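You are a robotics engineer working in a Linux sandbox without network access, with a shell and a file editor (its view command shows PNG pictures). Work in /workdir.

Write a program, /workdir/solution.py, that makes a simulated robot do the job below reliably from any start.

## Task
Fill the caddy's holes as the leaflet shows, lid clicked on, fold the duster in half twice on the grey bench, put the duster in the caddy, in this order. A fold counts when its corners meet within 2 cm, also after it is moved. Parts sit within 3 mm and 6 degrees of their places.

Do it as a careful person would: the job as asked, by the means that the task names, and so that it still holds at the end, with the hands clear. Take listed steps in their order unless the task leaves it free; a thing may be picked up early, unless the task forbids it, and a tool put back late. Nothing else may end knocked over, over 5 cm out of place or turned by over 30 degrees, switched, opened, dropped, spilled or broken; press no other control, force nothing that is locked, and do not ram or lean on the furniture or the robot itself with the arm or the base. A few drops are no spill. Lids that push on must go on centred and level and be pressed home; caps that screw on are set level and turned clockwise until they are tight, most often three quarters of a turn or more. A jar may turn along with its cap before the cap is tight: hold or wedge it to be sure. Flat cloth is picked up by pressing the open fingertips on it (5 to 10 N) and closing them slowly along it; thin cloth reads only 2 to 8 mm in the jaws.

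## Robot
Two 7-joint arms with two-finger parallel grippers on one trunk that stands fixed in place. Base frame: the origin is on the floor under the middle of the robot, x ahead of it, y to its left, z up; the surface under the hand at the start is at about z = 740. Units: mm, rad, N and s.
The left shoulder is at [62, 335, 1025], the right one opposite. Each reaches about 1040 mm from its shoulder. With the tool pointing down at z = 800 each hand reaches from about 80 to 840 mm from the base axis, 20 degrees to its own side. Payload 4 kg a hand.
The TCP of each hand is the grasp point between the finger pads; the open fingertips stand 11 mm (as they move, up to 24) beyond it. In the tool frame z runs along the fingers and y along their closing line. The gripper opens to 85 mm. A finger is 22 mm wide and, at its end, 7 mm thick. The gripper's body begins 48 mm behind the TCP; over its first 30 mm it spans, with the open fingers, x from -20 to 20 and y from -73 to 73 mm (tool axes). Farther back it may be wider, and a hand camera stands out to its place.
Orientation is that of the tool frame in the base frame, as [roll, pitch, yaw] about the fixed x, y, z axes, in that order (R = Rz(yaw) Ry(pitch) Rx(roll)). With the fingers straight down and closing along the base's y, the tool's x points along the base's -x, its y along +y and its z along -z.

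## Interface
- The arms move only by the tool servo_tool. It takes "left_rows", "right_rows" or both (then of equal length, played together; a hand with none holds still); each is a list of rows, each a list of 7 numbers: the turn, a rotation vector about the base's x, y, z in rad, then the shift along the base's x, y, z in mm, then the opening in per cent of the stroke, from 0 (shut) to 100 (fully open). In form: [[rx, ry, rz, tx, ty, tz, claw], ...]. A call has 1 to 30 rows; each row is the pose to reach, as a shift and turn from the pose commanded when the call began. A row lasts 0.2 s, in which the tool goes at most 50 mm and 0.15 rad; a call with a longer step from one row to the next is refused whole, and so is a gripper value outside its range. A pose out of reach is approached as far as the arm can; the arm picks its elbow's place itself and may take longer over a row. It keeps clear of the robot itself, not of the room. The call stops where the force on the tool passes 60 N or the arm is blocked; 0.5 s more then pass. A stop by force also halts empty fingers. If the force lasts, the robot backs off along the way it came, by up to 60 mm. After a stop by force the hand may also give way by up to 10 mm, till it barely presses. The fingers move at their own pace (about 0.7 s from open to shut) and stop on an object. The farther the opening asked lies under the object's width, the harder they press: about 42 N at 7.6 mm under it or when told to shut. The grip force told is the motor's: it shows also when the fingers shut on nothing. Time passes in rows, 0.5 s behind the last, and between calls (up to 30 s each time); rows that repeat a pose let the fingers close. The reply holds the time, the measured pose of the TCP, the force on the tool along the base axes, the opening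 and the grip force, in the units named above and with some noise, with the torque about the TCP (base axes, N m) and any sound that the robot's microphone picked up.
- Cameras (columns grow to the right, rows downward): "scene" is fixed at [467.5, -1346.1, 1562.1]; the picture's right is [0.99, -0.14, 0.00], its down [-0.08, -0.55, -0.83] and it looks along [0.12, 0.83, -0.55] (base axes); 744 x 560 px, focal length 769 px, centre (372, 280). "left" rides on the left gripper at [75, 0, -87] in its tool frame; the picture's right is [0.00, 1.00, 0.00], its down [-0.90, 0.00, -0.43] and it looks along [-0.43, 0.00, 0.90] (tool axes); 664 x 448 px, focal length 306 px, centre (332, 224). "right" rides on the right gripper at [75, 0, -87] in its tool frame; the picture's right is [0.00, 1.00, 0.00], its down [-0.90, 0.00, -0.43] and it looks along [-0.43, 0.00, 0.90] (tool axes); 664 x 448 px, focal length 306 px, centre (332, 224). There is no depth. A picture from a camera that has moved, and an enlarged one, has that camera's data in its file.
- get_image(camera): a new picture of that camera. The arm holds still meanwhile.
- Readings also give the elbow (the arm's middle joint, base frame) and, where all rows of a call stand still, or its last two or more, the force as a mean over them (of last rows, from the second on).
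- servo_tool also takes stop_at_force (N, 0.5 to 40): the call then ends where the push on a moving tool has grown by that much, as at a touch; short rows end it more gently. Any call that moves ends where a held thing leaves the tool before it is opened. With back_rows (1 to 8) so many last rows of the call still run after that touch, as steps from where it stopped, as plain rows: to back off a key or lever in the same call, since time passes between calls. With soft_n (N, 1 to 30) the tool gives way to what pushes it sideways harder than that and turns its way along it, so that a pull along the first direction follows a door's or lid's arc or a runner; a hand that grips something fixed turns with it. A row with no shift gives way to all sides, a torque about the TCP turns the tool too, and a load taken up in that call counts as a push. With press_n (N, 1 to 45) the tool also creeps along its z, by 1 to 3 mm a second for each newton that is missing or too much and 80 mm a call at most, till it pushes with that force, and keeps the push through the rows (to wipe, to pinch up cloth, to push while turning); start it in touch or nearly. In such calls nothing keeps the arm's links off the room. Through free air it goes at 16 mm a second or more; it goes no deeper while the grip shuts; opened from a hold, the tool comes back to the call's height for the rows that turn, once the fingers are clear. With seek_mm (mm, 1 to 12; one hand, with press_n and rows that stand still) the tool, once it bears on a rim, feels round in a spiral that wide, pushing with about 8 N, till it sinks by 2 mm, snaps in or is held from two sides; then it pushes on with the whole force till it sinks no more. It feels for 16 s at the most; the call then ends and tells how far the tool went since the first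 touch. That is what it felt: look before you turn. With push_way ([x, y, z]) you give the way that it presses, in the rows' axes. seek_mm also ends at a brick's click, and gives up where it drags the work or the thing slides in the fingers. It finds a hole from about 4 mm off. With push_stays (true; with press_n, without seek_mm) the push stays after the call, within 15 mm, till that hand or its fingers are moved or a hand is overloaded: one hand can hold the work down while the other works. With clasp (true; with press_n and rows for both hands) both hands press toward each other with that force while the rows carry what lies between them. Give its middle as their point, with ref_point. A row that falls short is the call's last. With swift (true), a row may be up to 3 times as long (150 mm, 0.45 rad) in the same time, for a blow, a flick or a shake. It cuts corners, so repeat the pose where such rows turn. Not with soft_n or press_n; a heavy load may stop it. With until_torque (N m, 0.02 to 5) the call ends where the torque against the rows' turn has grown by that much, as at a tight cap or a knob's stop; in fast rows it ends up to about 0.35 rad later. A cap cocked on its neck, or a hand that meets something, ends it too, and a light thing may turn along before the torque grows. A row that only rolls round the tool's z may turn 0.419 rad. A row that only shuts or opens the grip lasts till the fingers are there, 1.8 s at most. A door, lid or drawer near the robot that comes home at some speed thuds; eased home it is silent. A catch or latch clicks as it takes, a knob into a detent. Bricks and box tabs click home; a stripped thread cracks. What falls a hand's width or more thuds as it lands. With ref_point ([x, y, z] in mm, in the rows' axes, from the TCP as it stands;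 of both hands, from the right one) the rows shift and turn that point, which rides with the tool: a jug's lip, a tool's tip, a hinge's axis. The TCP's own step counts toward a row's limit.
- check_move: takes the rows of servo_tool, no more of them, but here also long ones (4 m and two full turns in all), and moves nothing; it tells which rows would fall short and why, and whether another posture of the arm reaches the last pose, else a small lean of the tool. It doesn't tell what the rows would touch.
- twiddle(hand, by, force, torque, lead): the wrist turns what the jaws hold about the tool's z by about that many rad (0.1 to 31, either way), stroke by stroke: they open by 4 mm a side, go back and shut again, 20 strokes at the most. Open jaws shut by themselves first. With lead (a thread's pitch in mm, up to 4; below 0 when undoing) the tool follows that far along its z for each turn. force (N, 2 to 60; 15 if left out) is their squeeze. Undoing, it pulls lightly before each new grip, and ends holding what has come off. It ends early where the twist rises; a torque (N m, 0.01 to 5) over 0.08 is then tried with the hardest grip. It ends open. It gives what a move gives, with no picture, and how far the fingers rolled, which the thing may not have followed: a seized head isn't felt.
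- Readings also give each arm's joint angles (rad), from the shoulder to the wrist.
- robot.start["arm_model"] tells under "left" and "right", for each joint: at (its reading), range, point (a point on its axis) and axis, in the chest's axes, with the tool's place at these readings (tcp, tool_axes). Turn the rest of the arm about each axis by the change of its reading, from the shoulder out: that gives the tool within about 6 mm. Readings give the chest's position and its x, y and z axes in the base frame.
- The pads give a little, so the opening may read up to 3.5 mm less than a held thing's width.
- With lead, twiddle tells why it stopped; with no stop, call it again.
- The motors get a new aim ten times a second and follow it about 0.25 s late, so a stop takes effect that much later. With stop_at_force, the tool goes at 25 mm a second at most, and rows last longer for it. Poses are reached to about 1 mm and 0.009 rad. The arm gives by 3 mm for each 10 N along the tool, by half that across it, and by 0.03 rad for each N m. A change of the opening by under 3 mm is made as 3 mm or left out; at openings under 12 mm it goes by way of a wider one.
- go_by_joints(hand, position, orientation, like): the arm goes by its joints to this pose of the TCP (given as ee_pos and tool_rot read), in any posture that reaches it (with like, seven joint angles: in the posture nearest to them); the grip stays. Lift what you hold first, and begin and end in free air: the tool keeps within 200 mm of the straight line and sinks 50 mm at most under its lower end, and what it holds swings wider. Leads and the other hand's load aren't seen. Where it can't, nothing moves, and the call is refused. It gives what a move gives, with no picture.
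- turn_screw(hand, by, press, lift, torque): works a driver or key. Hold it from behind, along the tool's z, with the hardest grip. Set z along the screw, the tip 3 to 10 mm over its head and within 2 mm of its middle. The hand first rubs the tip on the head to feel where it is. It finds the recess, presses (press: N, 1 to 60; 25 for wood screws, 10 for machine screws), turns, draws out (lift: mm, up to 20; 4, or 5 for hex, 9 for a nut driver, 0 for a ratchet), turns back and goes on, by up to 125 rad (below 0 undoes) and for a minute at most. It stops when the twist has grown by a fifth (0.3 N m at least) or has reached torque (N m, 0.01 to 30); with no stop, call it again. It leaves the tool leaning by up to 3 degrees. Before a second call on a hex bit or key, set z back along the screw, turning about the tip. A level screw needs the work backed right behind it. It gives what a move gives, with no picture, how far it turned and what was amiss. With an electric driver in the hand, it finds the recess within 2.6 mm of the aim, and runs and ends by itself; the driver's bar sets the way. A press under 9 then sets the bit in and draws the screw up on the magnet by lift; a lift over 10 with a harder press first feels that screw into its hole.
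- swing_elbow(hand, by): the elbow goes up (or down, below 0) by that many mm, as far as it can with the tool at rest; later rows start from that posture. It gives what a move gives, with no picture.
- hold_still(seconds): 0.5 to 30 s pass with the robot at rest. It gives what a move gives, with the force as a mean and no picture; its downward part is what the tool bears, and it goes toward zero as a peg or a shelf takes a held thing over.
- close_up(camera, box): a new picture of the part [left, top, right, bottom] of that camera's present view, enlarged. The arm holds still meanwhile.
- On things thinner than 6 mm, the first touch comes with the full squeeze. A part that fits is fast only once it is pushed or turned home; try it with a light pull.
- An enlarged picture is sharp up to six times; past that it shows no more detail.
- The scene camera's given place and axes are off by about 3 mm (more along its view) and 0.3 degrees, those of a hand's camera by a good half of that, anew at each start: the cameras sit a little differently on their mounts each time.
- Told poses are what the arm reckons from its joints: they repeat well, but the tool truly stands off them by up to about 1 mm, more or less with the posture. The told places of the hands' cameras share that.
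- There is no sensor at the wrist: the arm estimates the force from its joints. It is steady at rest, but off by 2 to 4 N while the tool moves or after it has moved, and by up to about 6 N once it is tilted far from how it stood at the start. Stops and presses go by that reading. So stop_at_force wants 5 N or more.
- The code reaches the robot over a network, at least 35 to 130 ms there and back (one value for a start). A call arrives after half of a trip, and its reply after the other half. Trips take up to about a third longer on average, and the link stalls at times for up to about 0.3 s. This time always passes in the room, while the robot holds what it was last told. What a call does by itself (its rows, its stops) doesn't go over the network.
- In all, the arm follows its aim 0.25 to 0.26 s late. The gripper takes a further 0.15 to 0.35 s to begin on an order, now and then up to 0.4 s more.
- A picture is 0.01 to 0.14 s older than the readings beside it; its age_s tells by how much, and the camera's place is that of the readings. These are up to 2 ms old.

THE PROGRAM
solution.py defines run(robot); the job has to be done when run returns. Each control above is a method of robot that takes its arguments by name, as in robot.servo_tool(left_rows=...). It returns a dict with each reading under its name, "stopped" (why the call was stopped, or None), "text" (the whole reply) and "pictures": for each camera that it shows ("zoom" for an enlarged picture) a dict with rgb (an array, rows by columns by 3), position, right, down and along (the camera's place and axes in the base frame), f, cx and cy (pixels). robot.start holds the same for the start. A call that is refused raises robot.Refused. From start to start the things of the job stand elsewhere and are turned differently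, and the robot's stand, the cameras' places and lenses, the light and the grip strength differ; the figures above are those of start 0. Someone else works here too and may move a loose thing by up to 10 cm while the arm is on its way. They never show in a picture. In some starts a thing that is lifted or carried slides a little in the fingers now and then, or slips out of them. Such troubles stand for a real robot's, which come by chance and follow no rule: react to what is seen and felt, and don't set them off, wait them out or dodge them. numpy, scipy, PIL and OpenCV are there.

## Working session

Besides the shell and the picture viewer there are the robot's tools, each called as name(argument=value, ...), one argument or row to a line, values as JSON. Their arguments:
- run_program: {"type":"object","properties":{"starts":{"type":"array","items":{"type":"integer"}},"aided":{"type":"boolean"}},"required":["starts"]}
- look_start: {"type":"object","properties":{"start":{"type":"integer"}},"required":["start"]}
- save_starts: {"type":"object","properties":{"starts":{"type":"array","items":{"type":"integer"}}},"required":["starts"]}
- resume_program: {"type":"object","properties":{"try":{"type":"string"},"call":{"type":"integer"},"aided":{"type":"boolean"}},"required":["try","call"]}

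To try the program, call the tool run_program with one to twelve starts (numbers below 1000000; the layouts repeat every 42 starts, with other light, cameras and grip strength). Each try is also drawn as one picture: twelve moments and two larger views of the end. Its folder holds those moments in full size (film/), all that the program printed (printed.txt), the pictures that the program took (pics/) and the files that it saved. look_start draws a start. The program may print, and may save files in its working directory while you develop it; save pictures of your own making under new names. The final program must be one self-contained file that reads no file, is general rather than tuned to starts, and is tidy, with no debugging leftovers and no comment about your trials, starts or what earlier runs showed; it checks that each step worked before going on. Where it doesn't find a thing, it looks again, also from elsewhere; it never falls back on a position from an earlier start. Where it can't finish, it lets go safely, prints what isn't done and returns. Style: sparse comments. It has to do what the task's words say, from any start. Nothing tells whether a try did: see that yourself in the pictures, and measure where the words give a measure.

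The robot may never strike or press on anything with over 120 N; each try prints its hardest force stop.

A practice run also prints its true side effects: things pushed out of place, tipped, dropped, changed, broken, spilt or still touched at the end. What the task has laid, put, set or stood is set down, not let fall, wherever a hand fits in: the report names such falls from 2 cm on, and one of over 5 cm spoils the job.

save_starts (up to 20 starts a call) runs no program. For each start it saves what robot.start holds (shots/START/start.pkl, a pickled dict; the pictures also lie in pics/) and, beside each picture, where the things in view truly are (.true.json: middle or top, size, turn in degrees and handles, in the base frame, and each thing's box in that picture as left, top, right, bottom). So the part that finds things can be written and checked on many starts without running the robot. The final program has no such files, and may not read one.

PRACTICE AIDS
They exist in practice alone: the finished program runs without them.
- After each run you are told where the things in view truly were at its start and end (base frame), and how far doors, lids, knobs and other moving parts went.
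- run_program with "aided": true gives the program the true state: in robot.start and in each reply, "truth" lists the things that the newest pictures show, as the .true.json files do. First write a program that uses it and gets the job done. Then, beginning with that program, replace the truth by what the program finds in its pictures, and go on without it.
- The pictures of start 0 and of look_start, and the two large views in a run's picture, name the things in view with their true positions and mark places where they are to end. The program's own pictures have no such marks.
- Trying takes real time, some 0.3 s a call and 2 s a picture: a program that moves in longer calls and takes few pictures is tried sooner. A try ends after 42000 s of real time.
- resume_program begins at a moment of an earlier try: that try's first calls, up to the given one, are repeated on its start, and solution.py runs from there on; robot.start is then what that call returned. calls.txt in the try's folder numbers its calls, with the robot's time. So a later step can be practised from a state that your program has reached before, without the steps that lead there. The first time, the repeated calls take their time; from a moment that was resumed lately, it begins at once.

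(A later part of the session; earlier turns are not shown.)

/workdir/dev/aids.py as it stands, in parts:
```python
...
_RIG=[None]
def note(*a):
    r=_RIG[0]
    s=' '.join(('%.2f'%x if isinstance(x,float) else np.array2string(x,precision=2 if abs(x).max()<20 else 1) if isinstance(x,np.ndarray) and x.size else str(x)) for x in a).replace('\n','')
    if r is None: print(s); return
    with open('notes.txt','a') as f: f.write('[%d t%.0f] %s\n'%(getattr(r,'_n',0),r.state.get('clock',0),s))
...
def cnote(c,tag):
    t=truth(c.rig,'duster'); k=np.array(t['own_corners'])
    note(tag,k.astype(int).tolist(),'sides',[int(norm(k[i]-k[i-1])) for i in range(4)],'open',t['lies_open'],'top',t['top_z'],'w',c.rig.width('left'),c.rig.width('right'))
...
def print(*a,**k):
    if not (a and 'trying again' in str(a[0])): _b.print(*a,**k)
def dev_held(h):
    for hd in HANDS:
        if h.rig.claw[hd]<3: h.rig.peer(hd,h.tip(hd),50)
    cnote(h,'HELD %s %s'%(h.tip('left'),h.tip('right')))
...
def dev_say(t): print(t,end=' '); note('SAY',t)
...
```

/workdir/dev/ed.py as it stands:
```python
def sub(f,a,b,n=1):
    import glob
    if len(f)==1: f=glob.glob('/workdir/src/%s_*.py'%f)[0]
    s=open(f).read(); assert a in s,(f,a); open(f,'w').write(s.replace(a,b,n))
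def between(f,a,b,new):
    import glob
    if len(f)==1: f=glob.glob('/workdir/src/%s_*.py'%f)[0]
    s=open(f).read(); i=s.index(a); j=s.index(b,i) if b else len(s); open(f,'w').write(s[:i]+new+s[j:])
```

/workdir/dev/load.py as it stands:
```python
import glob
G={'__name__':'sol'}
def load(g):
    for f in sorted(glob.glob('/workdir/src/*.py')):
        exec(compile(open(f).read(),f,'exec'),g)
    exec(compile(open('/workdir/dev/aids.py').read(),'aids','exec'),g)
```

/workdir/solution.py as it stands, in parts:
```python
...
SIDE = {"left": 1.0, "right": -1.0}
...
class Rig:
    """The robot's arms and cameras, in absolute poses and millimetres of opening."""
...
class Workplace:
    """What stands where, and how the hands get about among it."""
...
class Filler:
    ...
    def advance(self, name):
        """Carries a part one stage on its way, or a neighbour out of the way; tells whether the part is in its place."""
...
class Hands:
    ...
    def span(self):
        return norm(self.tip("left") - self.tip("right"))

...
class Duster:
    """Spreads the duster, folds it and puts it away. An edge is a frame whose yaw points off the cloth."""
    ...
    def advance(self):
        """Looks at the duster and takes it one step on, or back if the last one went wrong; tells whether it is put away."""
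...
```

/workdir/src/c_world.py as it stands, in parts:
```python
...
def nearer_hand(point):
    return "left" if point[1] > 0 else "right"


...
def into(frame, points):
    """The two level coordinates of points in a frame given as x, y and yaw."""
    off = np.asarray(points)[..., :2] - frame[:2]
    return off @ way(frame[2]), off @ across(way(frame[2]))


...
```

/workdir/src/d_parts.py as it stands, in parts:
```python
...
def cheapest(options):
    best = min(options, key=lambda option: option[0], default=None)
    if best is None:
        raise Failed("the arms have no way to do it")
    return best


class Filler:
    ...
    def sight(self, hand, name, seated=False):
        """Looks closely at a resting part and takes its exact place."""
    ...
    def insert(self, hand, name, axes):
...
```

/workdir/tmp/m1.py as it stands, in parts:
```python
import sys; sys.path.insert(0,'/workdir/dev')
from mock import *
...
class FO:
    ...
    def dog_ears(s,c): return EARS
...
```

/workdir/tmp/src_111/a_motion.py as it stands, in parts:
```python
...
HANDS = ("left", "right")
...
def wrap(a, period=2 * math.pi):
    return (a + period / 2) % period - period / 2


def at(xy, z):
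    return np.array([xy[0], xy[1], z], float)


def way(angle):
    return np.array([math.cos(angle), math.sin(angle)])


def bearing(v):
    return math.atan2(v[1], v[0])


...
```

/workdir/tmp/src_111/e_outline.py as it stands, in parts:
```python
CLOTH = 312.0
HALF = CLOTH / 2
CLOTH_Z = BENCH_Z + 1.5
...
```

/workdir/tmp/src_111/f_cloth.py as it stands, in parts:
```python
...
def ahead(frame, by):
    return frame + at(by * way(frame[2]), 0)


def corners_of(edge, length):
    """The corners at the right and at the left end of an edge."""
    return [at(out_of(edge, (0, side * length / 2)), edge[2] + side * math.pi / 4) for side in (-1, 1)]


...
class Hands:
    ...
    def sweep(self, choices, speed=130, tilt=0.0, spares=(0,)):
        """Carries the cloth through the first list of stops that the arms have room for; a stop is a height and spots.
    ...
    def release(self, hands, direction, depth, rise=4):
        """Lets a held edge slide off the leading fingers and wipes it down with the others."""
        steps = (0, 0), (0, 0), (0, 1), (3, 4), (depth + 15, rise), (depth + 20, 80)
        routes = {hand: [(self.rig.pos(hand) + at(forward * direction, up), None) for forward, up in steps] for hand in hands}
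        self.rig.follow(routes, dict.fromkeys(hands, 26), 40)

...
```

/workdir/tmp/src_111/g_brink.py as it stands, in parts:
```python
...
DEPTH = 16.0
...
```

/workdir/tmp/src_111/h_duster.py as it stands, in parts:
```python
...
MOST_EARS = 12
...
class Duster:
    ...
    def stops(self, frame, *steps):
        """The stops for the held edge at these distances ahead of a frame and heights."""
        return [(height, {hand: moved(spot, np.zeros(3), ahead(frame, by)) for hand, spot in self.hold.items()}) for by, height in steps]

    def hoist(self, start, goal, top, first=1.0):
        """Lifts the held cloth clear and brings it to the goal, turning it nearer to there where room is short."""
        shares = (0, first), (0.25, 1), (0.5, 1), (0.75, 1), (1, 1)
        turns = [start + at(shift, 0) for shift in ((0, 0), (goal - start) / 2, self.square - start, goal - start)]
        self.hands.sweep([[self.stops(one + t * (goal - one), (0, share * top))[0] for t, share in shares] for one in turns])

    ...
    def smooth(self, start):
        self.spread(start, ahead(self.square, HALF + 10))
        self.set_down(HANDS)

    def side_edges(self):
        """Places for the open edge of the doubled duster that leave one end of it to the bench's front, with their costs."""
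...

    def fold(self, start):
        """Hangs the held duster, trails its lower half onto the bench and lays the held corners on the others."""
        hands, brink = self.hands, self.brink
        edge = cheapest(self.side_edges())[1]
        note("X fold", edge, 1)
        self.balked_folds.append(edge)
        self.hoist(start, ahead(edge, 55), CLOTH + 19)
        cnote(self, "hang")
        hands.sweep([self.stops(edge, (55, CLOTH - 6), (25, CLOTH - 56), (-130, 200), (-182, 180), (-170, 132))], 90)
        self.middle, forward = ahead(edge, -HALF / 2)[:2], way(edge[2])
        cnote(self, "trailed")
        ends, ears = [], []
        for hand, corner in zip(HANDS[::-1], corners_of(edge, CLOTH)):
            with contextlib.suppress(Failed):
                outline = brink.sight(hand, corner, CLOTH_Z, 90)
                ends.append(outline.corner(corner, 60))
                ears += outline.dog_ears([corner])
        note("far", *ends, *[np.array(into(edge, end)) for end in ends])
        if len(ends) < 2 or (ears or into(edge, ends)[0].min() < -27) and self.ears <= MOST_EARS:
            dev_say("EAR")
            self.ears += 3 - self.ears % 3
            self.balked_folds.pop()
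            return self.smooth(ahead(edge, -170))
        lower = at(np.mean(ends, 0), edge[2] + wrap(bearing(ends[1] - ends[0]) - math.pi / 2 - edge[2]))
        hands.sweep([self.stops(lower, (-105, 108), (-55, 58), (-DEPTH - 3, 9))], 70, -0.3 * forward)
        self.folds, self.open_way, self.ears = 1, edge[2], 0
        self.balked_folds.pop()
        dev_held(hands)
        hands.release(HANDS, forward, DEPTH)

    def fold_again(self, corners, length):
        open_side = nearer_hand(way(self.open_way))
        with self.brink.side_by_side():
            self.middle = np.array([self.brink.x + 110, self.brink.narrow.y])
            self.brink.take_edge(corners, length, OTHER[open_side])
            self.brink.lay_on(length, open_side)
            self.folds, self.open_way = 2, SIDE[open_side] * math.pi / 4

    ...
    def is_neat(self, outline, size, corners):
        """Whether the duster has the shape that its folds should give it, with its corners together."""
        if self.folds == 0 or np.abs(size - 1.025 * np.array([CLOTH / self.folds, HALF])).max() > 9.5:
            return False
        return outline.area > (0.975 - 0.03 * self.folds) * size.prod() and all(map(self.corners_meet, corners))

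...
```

```bash
cd /workdir && cat runs/114*/printed.txt runs/115*/printed.txt | head -30; cat > tmp/e116.py <<'EOF'
import sys; sys.path.insert(0,'/workdir/dev')
from ed import *
between('h','    def fold(self, start):','    def fold_again(','''    def trail_half(self, edge, shortfall):
        """Trails the hanging duster's lower half onto the bench; gives its corners, and whether they lie flat."""
        steps = (55, CLOTH - 4), (-25, CLOTH - 30), (-90, CLOTH - 62), (-140, 212), (-182, 180), (-170, 132)
        self.hands.sweep([self.stops(edge, *steps)], 90)
        self.middle, ends, ears = ahead(edge, -HALF / 2)[:2], [], []
        cnote(self, "trailed")
        for hand, corner in zip(HANDS[::-1], corners_of(edge, CLOTH)):
            with contextlib.suppress(Failed):
                outline = self.brink.sight(hand, corner, CLOTH_Z, 90)
                ends.append(outline.corner(corner, 60))
                ears += outline.dog_ears([corner])
        note("far", *ends, *[np.array(into(edge, end)) for end in ends])
        return ends, len(ends) == 2 and not ears and into(edge, ends)[0].min() > -shortfall

    def fold(self, start):
        """Hangs the held duster, trails its lower half onto the bench and lays the held corners on the others."""
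        hands, edge = self.hands, cheapest(self.side_edges())[1]
        note("X fold", edge, 1)
        self.balked_folds.append(edge)
        self.hoist(start, ahead(edge, 55), CLOTH + 19)
        cnote(self, "hang")
        ends, is_flat = self.trail_half(edge, 17)
        if not is_flat:
            dev_say("RETRAIL")
            hands.sweep([self.stops(edge, (-120, 250), (-40, CLOTH + 19), (55, CLOTH + 19))], 130)
            ends, is_flat = self.trail_half(edge, 27)
        if len(ends) < 2 or not is_flat and self.ears <= MOST_EARS:
            dev_say("EAR")
            self.ears += 3 - self.ears % 3
            self.balked_folds.pop()
            return self.smooth(ahead(edge, -170))
        lower = at(np.mean(ends, 0), edge[2] + wrap(bearing(ends[1] - ends[0]) - math.pi / 2 - edge[2]))
        hands.sweep([self.stops(lower, (-105, 108), (-55, 58), (-DEPTH - 3, 9))], 70, -0.3 * way(edge[2]))
        self.folds, self.open_way, self.ears = 1, edge[2], 0
        dev_held(hands)
        hands.release(HANDS, way(edge[2]), DEPTH)

''')
sub('h','''        open_side = nearer_hand(way(self.open_way))
        with self.brink''','''        open_side = nearer_hand(way(self.open_way))
        del self.balked_folds[-1:]
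        with self.brink''')
sub('h','(0.975 - 0.03 * self.folds)','(0.945 - 0.015 * self.folds)')
EOF
python3 tmp/e116.py && python3 dev/build.py && time python3 tmp/m1.py | cut -c1-150; cat tmp/stub_full.py
```

```text
new [[60, -158, 40], [58, 151, 31]] -> [[0, -144, 1], [-1, 164, 1]] 2552
old [[71, -157, 40], [82, 151, 33]] -> [[0, -146, 1], [-1, 163, 1]] 2590
new [[76, -158, 41], [81, 150, 32]] -> [[0, -147, 1], [-1, 162, 1]] 2625
old [[83, -159, 41], [93, 150, 34]] -> [[-1, -146, 1], [-3, 162, 1]] 2657
old [[60, -158, 40], [58, 151, 31]] -> [[-41, -147, 1], [-44, 163, 1]] 63
new [[66, -159, 44], [75, 151, 34]] -> [[-5, -145, 1], [-7, 163, 1]] 97
new [[40, -158, 40], [61, 152, 30]] -> [[0, -148, 1], [0, 162, 1]] 159
old [[43, -159, 40], [59, 151, 30]] -> [[-40, -149, 1], [-42, 161, 1]] 218
undefined set()
twice []
2822 lines, longest 144
0 E415 y0 j1 0.12:8 ok [' [621. 98. -1.6] [ 5.70 '] w[1.1 1.1 1.1 1. 0.9 0.1 0.8 1.2 0.3]
1 E215 y0 j1 -0.07:0 ok [' [466. 188. -1.6] [ 4.96 '] w[0.7 1. 0.5 1. 0.2 0.1 1. 1.3 0.2]
2 E465 y0 j1 0.12:8 ok [' [671. 108. -1.6] [ 6.04 '] w[1.2 1.3 1.3 1.2 1. 0.1 1. 1.1 0.8]
3 E215 y0 j1 -0.02:0 ok [' [466. 138. -1.6] [ 4.97 '] w[0.7 1. 0.7 1. 0. 0. 1. 1.3 0.4]
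4 E365 y0 j1 0.12:8 ok [' [571. 98. -1.6] [ 5.54 '] w[0.7 0.7 0.7 0.7 0.5 0. 0.7 1.2 0.7]
5 E315 y0 j1 0.11:2 ok [' [521. 98. -1.6] [ 5.09 '] w[0.5 0.7 0.7 0.6 0.4 0. 1.2 1.2 0.5]
6 E315 y0 j1 0.11:2 ok [' [521. 98. -1.6] [ 5.09 '] w[0.5 0.7 0.7 0.6 0.4 0. 1.2 1.2 0.5]
7 E265 y0 j1 0.09:0 ok [' [471. 98. -1.6] [ 4.97 '] w[0.5 0.9 0.5 0.9 0. 0. 1.1 1.3 0. ]
8 E415 y0 j1 0.12:8 ok [' [621. 98. -1.6] [ 5.70 '] w[1.1 1.1 1.1 1. 0.9 0.1 0.8 1.2 0.6]
9 E215 y0 j1 -0.04:0 ok [' [466. 168. -1.6] [ 4.96 '] w[0.5 1. 0.6 1. 0.1 0. 1. 1.3 0.3]
10 E315 y0 j1 0.11:2 ok [' [521. -98. 1.6] [ 5.09 '] w[0.5 0.7 0.6 0.6 0.4 0. 1.2 1.2 0.5]
11 E415 y0 j1 0.12:8 ok [' [621. 148. -1.6] [ 5.64 '] w[1. 0.9 1.3 0.9 0.7 0. 0.8 1.2 0.9]
12 E265 y0 j1 0.03:8 ok [' [471. 98. -1.6] [ 4.97 '] w[0.5 0.9 0.5 0.9 0. 0. 1.1 1.3 0.6]
13 E365 y0 j1 0.12:8 ok [' [571. 98. -1.6] [ 5.54 '] w[0.7 0.8 0.7 0.8 0.6 0. 0.7 1.2 0.2]
14 E415 y0 j1 0.12:8 ok [' [621. 188. -1.6] [ 5.61 '] w[1.3 1. 1. 0.9 0.8 0. 0.8 1.2 0.3]
15 E465 y0 j1 0.12:8 ok [' [671. 158. -1.6] [ 6.02 '] w[1. 1.1 1. 1.1 0.9 0.1 1. 1.1 0.4]
16 E315 y0 j1 0.11:2 ok [' [521. 98. -1.6] [ 5.09 '] w[0.5 0.7 0.7 0.6 0.4 0. 1.2 1.2 0.3]
17 E315 y0 j1 0.09:5 ok [' [521. 168. -1.6] [ 5.08 '] w[0.7 1. 0.9 0.9 0.8 0. 1.2 1.2 0.9]
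18 E215 y0 j1 0.04:8 ok [' [466. 98. -1.6] [ 4.97 '] w[0.5 1. 0.8 1. 0. 0. 1. 1.3 0.3]
19 E265 y0 j1 0.09:0 ok [' [471. 98. -1.6] [ 4.97 '] w[0.5 0.9 0.5 0.9 0. 0. 1.1 1.3 0.4]
20 E365 y40 j1 0.10:0 ok [' [571. 228. -1.6] [ 5.32 '] w[0.8 1.1 1. 1. 0.8 0. 1.1 1.2 0.7]
21 E315 y0 j1 0.11:2 ok [' [521. 98. -1.6] [ 5.09 '] w[0.5 0.7 0.7 0.6 0.4 0. 1.2 1.2 0.3]
22 E365 y40 j1 0.10:0 ok [' [571. 228. -1.6] [ 5.32 '] w[0.8 1. 1. 0.9 0.7 0. 1.1 1.2 0.4]
23 E315 y0 j1 0.11:2 ok [' [521. 98. -1.6] [ 5.09 '] w[0.5 0.7 0.7 0.6 0.4 0. 1.2 1.2 0.9]
24 E365 y100 j1 0.10:2 ok [' [571. 142. -1.6] [ 5.56 '] w[1. 0.9 0.8 1. 0.7 0. 0.9 1.3 0.5]
25 E415 y0 j1 0.12:8 ok [' [621. 98. -1.6] [ 5.70 '] w[1.1 1.1 1.1 1. 0.9 0.1 0.8 1.2 0.6]
26 E365 y0 j1 0.12:8 ok [' [571. -98. 1.6] [ 5.54 '] w[0.7 0.7 0.4 0.9 0.8 0. 0.7 1.2 0.7]
27 E315 y0 j1 0.11:2 ok [' [521. -98. 1.6] [ 5.09 '] w[0.5 0.7 0.6 0.6 0. 0. 1.2 1.2 0. ]
28 E365 y0 j1 0.12:8 ok [' [571. 98. -1.6] [ 5.54 '] w[0.7 0.8 0.7 0.8 0.6 0. 0.7 1.2 0.4]
29 E265 y0 j1 0.09:0 ok [' [471. 98. -1.6] [ 4.97 '] w[0.5 0.9 0.5 0.9 0. 0. 1.1 1.3 0.4]
30 E365 y0 j1 0.12:8 ok [' [571. 98. -1.6] [ 5.54 '] w[0.7 0.8 0.7 0.8 0.6 0. 0.7 1.2 0.9]
31 E265 y60 j1 -0.02:0 ok [' [471. 238. -1.6] [ 4.94 '] w[0.5 0.9 0.7 0.9 0.6 0.1 1.2 1.3 0. ]
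32 E265 y0 j1 0.09:0 ok [' [471. 98. -1.6] [ 4.97 '] w[0.5 0.9 0.5 0.9 0. 0. 1.1 1.3 0.7]
33 E465 y0 j1 0.12:8 ok [' [671. 128. -1.6] [ 6.04 '] w[1.2 1.3 1.1 1.2 1. 0.3 1. 1.1 0.6]
34 E315 y0 j1 0.11:2 ok [' [521. -98. 1.6] [ 2.64 '] w[0.5 0.7 0.5 0.6 0.1 0. 1.2 1.2 0.5]
35 E415 y0 j1 0.12:8 ok [' [621. 98. -1.6] [ 5.70 '] w[0.8 1.2 1. 1.1 0.9 0.1 0.8 1.2 0.5]
36 E315 y-60 j1 0.09:0 ok [' [ 521. -218. 1.6 5.07 '] w[0.7 0.8 0.7 0.8 0.6 0.3 0.8 1.3 0.5]
37 E315 y0 j1 0.11:2 ok [' [521. 98. -1.6] [ 5.09 '] w[0.5 0.7 0.7 0.6 0.4 0. 1.2 1.2 0.5]
38 E315 y0 j1 0.09:0 turn lay_out:229 hand_over_hand:190 take:114 go:115 travel:214[] ROUTE fault right 1 30.43 [389.2 138. 829.1] [-0.8 0.3 -0.3 1.9 
39 E215 y0 j1 0.05:2 ok [' [466. 98. -1.6] [ 4.97 '] w[0.5 1. 0.8 1. 0. 0. 1. 1.3 0.6]
40 E365 y0 j1 0.10:0 ok [' [571. 178. -1.6] [ 5.51 '] w[0.9 1.1 1.2 1.3 1.1 0. 0.7 1.2 0.4]
41 E365 y0 j1 0.12:8 ok [' [571. 98. -1.6] [ 5.54 '] w[0.7 0.8 0.7 0.8 0.6 0. 0.7 1.2 0.4]
import os; os.environ['OPENBLAS_NUM_THREADS']='1'
import sys; sys.path.insert(0,'/workdir/dev')
import load; load.load(globals())
_run=run
def run(robot):
    try:
        if robot.start['clock']<1: return _run(robot)
        place=restore(robot)
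        d=Duster(place); d.__dict__.update(place.extra or {})
        d.put_away()
    except Enough: pass
real	2m5.066s
user	3m54.501s
sys	0m0.286s
```

```bash
cd /workdir && for d in runs/111_* runs/106_* runs/110_*; do echo $d $(wc -l < $d/calls.txt 2>/dev/null) $(ls $d/pics 2>/dev/null| wc -l) $(stat -c '%w|%y' $d | cut -c12-19,48-55) $(tail -1 $d/calls.txt 2>/dev/null | cut -c1-60); done
cat > tmp/stub_fold.py <<'EOF'
import os; os.environ['OPENBLAS_NUM_THREADS']='1'
import sys; sys.path.insert(0,'/workdir/dev')
import load; load.load(globals())
def run(robot):
    d=_pickle.load(open('/workdir/runs/110_start547/cp_filled.pkl','rb'))
    r=Rig(robot); r.mount,r.cast,r.lens=d['mount'],d['cast'],d['lens']; r.claw=dict.fromkeys(HANDS,0)
    p=Workplace(r); p.__dict__.update(d['place']); _RIG[0]=r
    D=Duster(p); edge=np.array((430.4,97,math.pi/2-.25)); H=D.hands
    D.hold={h:np.array([0,H.span()/2,-math.pi/2])*SIDE[h] for h in HANDS}
    th=D.trail_half; first=[1]
    def forced(e,s):
        ends,ok=th(e,s); print('trail',ok,into(e,ends))
        return ends, ok and not (first and first.pop())
    D.trail_half=forced
    D.fold(ahead(edge,55))
    D.advance()
    print('folds',D.folds,D.balked_folds)
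EOF
cp tmp/stub_fold.py solution.py
```

```text
runs/111_start516 699 426 17:57:2718:21:23 699 1212.4 s servo_tool
runs/111_start517 303 192 17:57:1118:19:48 303 590.6 s servo_tool
runs/111_start518 616 312 17:57:1118:53:48 616 1356.7 s servo_tool
runs/111_start519 694 330 17:57:2619:17:50 694 1661.9 s servo_tool
runs/111_start520 566 258 17:57:2718:54:43 566 1180.4 s servo_tool
runs/111_start521 868 394 17:57:1119:27:30 868 1916.0 s servo_tool
runs/111_start522 332 180 17:57:1118:26:15 332 680.8 s servo_tool
runs/111_start523 726 17:57:2717:57:27
runs/111_start524 666 17:57:2617:57:26
runs/111_start525 604 310 17:57:2618:52:53 604 1322.9 s servo_tool
runs/111_start526 422 216 17:57:1118:36:32 422 937.9 s servo_tool
runs/111_start527 290 170 17:57:1118:20:16 290 593.0 s servo_tool
runs/106_start504 543 214 12:13:2513:16:48 543 1183.0 s servo_tool
runs/106_start505 1802 684 12:13:0915:36:47 1802 3979.2 s servo_tool
runs/106_start506 639 308 12:13:0913:16:56 639 1397.6 s servo_tool
runs/106_start507 474 228 12:13:0912:56:17 474 1108.0 s servo_tool
runs/106_start508 369 194 12:13:0812:46:27 369 779.1 s servo_tool
runs/106_start509 382 200 12:13:2412:51:46 382 824.3 s servo_tool
runs/106_start510 374 204 12:13:2312:45:11 374 774.1 s servo_tool
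runs/106_start511 441 228 12:13:2512:52:48 441 917.1 s servo_tool
runs/106_start512 483 232 12:13:2313:01:32 483 1013.7 s servo_tool
runs/106_start513 1475 258 12:13:0913:28:24 1475 2720.2 s servo_tool
runs/106_start514 414 206 12:13:2513:01:32 414 869.2 s servo_tool
runs/106_start515 497 248 12:13:0913:03:05 497 1075.2 s servo_tool
runs/110_start547 637 352 15:53:4916:50:07 637 1343.7 s servo_tool
runs/110_start549 387 212 15:54:0216:28:48 387 825.6 s servo_tool
runs/110_start555 983 406 15:53:4917:51:51 983 2140.4 s servo_tool
runs/110_start564 363 216 15:54:0316:21:22 363 752.8 s servo_tool
runs/110_start585 375 216 15:53:4916:25:57 375 761.2 s servo_tool
runs/110_start589 848 356 15:54:0117:44:47 848 1823.0 s servo_tool
runs/110_start591 611 304 15:54:0216:48:55 611 1362.8 s servo_tool
runs/110_start597 779 428 15:53:4916:59:06 779 1665.0 s servo_tool
runs/110_start606 364 214 15:53:4916:22:59 364 722.9 s servo_tool
runs/110_start627 423 238 15:53:4916:27:51 423 863.2 s servo_tool
bash: runs/111_start524/calls.txt: No such file or directory
```

resume_program(
  try="110_start547",
  call=342,
  aided=true,
)

```text
start 547: the program ran to its end; ended at 818 s after 61 calls; force stops 0; side effects: none; picture: runs/116_start547/film.png
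truly, at the start (base frame, mm): wooden caddy middle [483.0, -292.0, 757.0], turned -150.0 degrees; blue polish can middle [358.0, 429.0, 761.0], turned 18.0 degrees; white lime stick middle [307.0, -53.0, 768.0], turned 26.0 degrees; red rouge bar middle [380.0, 207.0, 771.0], turned 18.0 degrees; dabbing brush middle [380.0, 87.0, 781.0], turned -98.0 degrees; can lid middle [354.0, 290.0, 745.0], turned 33.0 degrees; duster middle [529.0, 172.0, 762.0], its own corners [[542.0, 270.0, 741.0], [531.0, 190.0, 740.0], [505.0, 30.0, 741.0], [576.0, 129.0, 741.0]], 21% lying open; grey bench top [575.0, -130.0, 740.0], turned -90.0 degrees; caddy top [504.0, -328.0, 746.0], turned -150.0 degrees; leaflet middle [790.0, -214.0, 873.0], turned -90.0 degrees
truly, at the end (base frame, mm): wooden caddy middle [483.0, -292.0, 757.0], turned -150.0 degrees; blue polish can middle [491.0, -157.0, 767.0], turned -42.0 degrees; white lime stick middle [433.0, -190.0, 774.0], turned 11.0 degrees; red rouge bar middle [389.0, -216.0, 777.0], turned 30.0 degrees; dabbing brush middle [348.0, -240.0, 787.0], turned -131.0 degrees; can lid middle [491.0, -157.0, 786.0], turned 18.0 degrees; duster middle [315.0, -1.0, 743.0], its own corners [[378.0, 81.0, 743.0], [386.0, 75.0, 742.0], [381.0, 80.0, 742.0], [382.0, 74.0, 741.0]], 27% lying open; grey bench top [575.0, -130.0, 740.0], turned -90.0 degrees; caddy top [504.0, -328.0, 746.0], turned -150.0 degrees; leaflet middle [790.0, -214.0, 873.0], turned -90.0 degrees
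trail True (array([ 0.2, -4.8]), array([-143.4,  167. ]))
RETRAIL trail True (array([-1.2, -2.5]), array([-146.2,  164.1]))
1:9 (2) (10) folds 2 []
```

```bash
cd /workdir && python3 dev/build.py solution.py && cp solution.py tmp/solution_117.py && rm -rf tmp/src_117 && cp -r src tmp/src_117 && python3 -c "import solution" && diff tmp/solution_111.py solution.py; grep -n '#' solution.py | head -20; grep -n 'print(' solution.py
```

```text
undefined set()
twice []
2822 lines, longest 144
445a446
>     "mirror": ((-0.03, -0.13, -1.2), (0.06, 0.04, 1.5)),
673c674
<     .spot("blue", [(26, 0, 15), (26, 0, 28), (22.5, 13, 22), (22.5, -13, 22), (26, 0, 5)], FRONT)
---
>     .spot("blue", [(26, 0, 16), (26, 0, 28), (22.5, 13, 19), (22.5, -13, 19), (26, 0, 31)], FRONT)
686,687c687,696
< UPTURNED_BASE = Shape([(26, 0), (26, 42)]).ring(25.6, 42, 40, 1).spot("steel", lattice((-10, 10), (-10, 10), [42]))
< UPTURNED_LABEL = Shape([(26, 0), (26, 42)]).spot("blue", [at(26 * way(angle), 37.5) for angle in (-0.5, 0, 0.5)], FRONT)
---
> LABEL_TOP = Shape([(26, 0), (26, 42)]).spot("blue", [at(26 * way(angle), 31) for angle in (-0.5, 0, 0.5)], FRONT)
> UPTURNED_CAN = (Shape([(26, 0), (26, 42)]).ring(25.6, 42, 40, 1).spot("mirror", lattice((-10, 10), (-10, 10), [42]))
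>                 .spot("blue", [(26, 0, 12), (26, 0, 25), (22.5, 13, 24), (22.5, -13, 24)], FRONT))
> 
> 
> def is_closed(view, middle):
>     """Whether the can's upper end is seen to have no wall inside its rim."""
>     points = middle + np.array([[at(radius * way(a), 0) for radius in np.arange(17, 24.1, 0.5)] for a in np.arange(0, 6.28, 0.2)])
>     light = sample(view.tones, view.project(points))[..., 2]
>     return view.shows(points).mean() > 0.9 and np.median(light[:, 0] - light.min(1)) < 0.11
1076c1085
<     def spot_part(self, name, views, places, doubted, lying=False):
---
>     def spot_part(self, name, views, places, doubted, lying=False, shape=None):
1092c1101
<         row, score = search(SHAPES[name], views, poses, rows, (1, 1, spin), 3, 1.2, 3 + 3 * lying, trust)
---
>         row, score = search(shape or SHAPES[name], views, poses, rows, (1, 1, spin), 3, 1.2, 3 + 3 * lying, trust)
1124a1134,1135
>                 if name == "can" and score <= 0.33:
>                     score, pose = self.spot_part(name, views, places[inside], doubted, shape=UPTURNED_CAN)
1321,1323c1332,1334
<         if name == "can" and self.fell and not lying and not seated:
<             other, match = search(UPTURNED_BASE, [view], poses, known + rows, (1, 1, 0), 1.5, 0.4, 2)
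<             self.upside_down = match > 0.3 and (score < 0.27 or UPTURNED_LABEL.tone_score([view], *poses(other[None]))[0] > 0.6)
---
>         if name == "can" and self.fell and not lying:
>             other, match = search(UPTURNED_CAN, [view], poses, known + rows, (1, 1, 0), 1.5, 0.4, 2)
>             self.upside_down = match > 0.3 and is_closed(view, at(other, origin[2] + SIZES[name][1]))
1325a1337,1339
>         if name == "can" and lying:
>             ends = np.array([row, row + at((SIZES[name][1] - 2 * GRIPS[name][1]) * way(row[2]), math.pi)])
>             row = ends[LABEL_TOP.tone_score([view], *poses(ends)).argmax()]
1353c1367
<         if not self.sight(hand, name):
---
>         if not self.sight(hand, name) or place.parts[name][1][:, 2] @ planned[1][:, 2] < 0:
1466a1481,1482
>         if self.upside_down:
>             raise Failed(f"the {name} stands upside down")
2634,2642c2650,2654
<     def fold(self, start):
<         """Hangs the held duster, trails its lower half onto the bench and lays the held corners on the others."""
<         hands, brink = self.hands, self.brink
<         edge = cheapest(self.side_edges())[1]
<         self.balked_folds.append(edge)
<         self.hoist(start, ahead(edge, 55), CLOTH + 19)
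<         hands.sweep([self.stops(edge, (55, CLOTH - 6), (25, CLOTH - 56), (-130, 200), (-182, 180), (-170, 132))], 90)
<         self.middle, forward = ahead(edge, -HALF / 2)[:2], way(edge[2])
<         ends, ears = [], []
---
>     def trail_half(self, edge, shortfall):
>         """Trails the hanging duster's lower half onto the bench; gives its corners, and whether they lie flat."""
>         steps = (55, CLOTH - 4), (-25, CLOTH - 30), (-90, CLOTH - 62), (-140, 212), (-182, 180), (-170, 132)
>         self.hands.sweep([self.stops(edge, *steps)], 90)
>         self.middle, ends, ears = ahead(edge, -HALF / 2)[:2], [], []
2645c2657
<                 outline = brink.sight(hand, corner, CLOTH_Z, 90)
---
>                 outline = self.brink.sight(hand, corner, CLOTH_Z, 90)
2648c2660,2671
<         if len(ends) < 2 or (ears or into(edge, ends)[0].min() < -27) and self.ears <= MOST_EARS:
---
>         return ends, len(ends) == 2 and not ears and into(edge, ends)[0].min() > -shortfall
> 
>     def fold(self, start):
>         """Hangs the held duster, trails its lower half onto the bench and lays the held corners on the others."""
>         hands, edge = self.hands, cheapest(self.side_edges())[1]
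>         self.balked_folds.append(edge)
>         self.hoist(start, ahead(edge, 55), CLOTH + 19)
>         ends, is_flat = self.trail_half(edge, 17)
>         if not is_flat:
>             hands.sweep([self.stops(edge, (-120, 250), (-40, CLOTH + 19), (55, CLOTH + 19))], 130)
>             ends, is_flat = self.trail_half(edge, 27)
>         if len(ends) < 2 or not is_flat and self.ears <= MOST_EARS:
2653c2676
<         hands.sweep([self.stops(lower, (-105, 108), (-55, 58), (-DEPTH - 3, 9))], 70, -0.3 * forward)
---
>         hands.sweep([self.stops(lower, (-105, 108), (-55, 58), (-DEPTH - 3, 9))], 70, -0.3 * way(edge[2]))
2655,2656c2678
<         self.balked_folds.pop()
<         hands.release(HANDS, forward, DEPTH)
---
>         hands.release(HANDS, way(edge[2]), DEPTH)
2659a2682
>         del self.balked_folds[-1:]
2728c2751
<         return outline.area > (0.975 - 0.03 * self.folds) * size.prod() and all(map(self.corners_meet, corners))
---
>         return outline.area > (0.945 - 0.015 * self.folds) * size.prod() and all(map(self.corners_meet, corners))
729:# For each part: its width in the jaws, the height on it that is gripped, and how far the fingertips pass that.
1931:                balls[-4:, 3] += (15, 28, 35, 35)  # the elbow may sag
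2116:        if self.is_tight():  # the nearer finger has to stay clear of the robot's plate
2296:            if self.lane is not self.narrow and self.rig.joints(hand)[2] > 0:  # the elbow has swung inward
1661:                print(f"{trouble}; trying again")
2789:                print(f"{trouble}; trying again")
2814:        print(f"Stopping: {trouble}.")
2819:            print(f"Not done: the {name} is not in its place.")
2821:        print("Not done: the duster does not lie folded twice in the caddy.")
```

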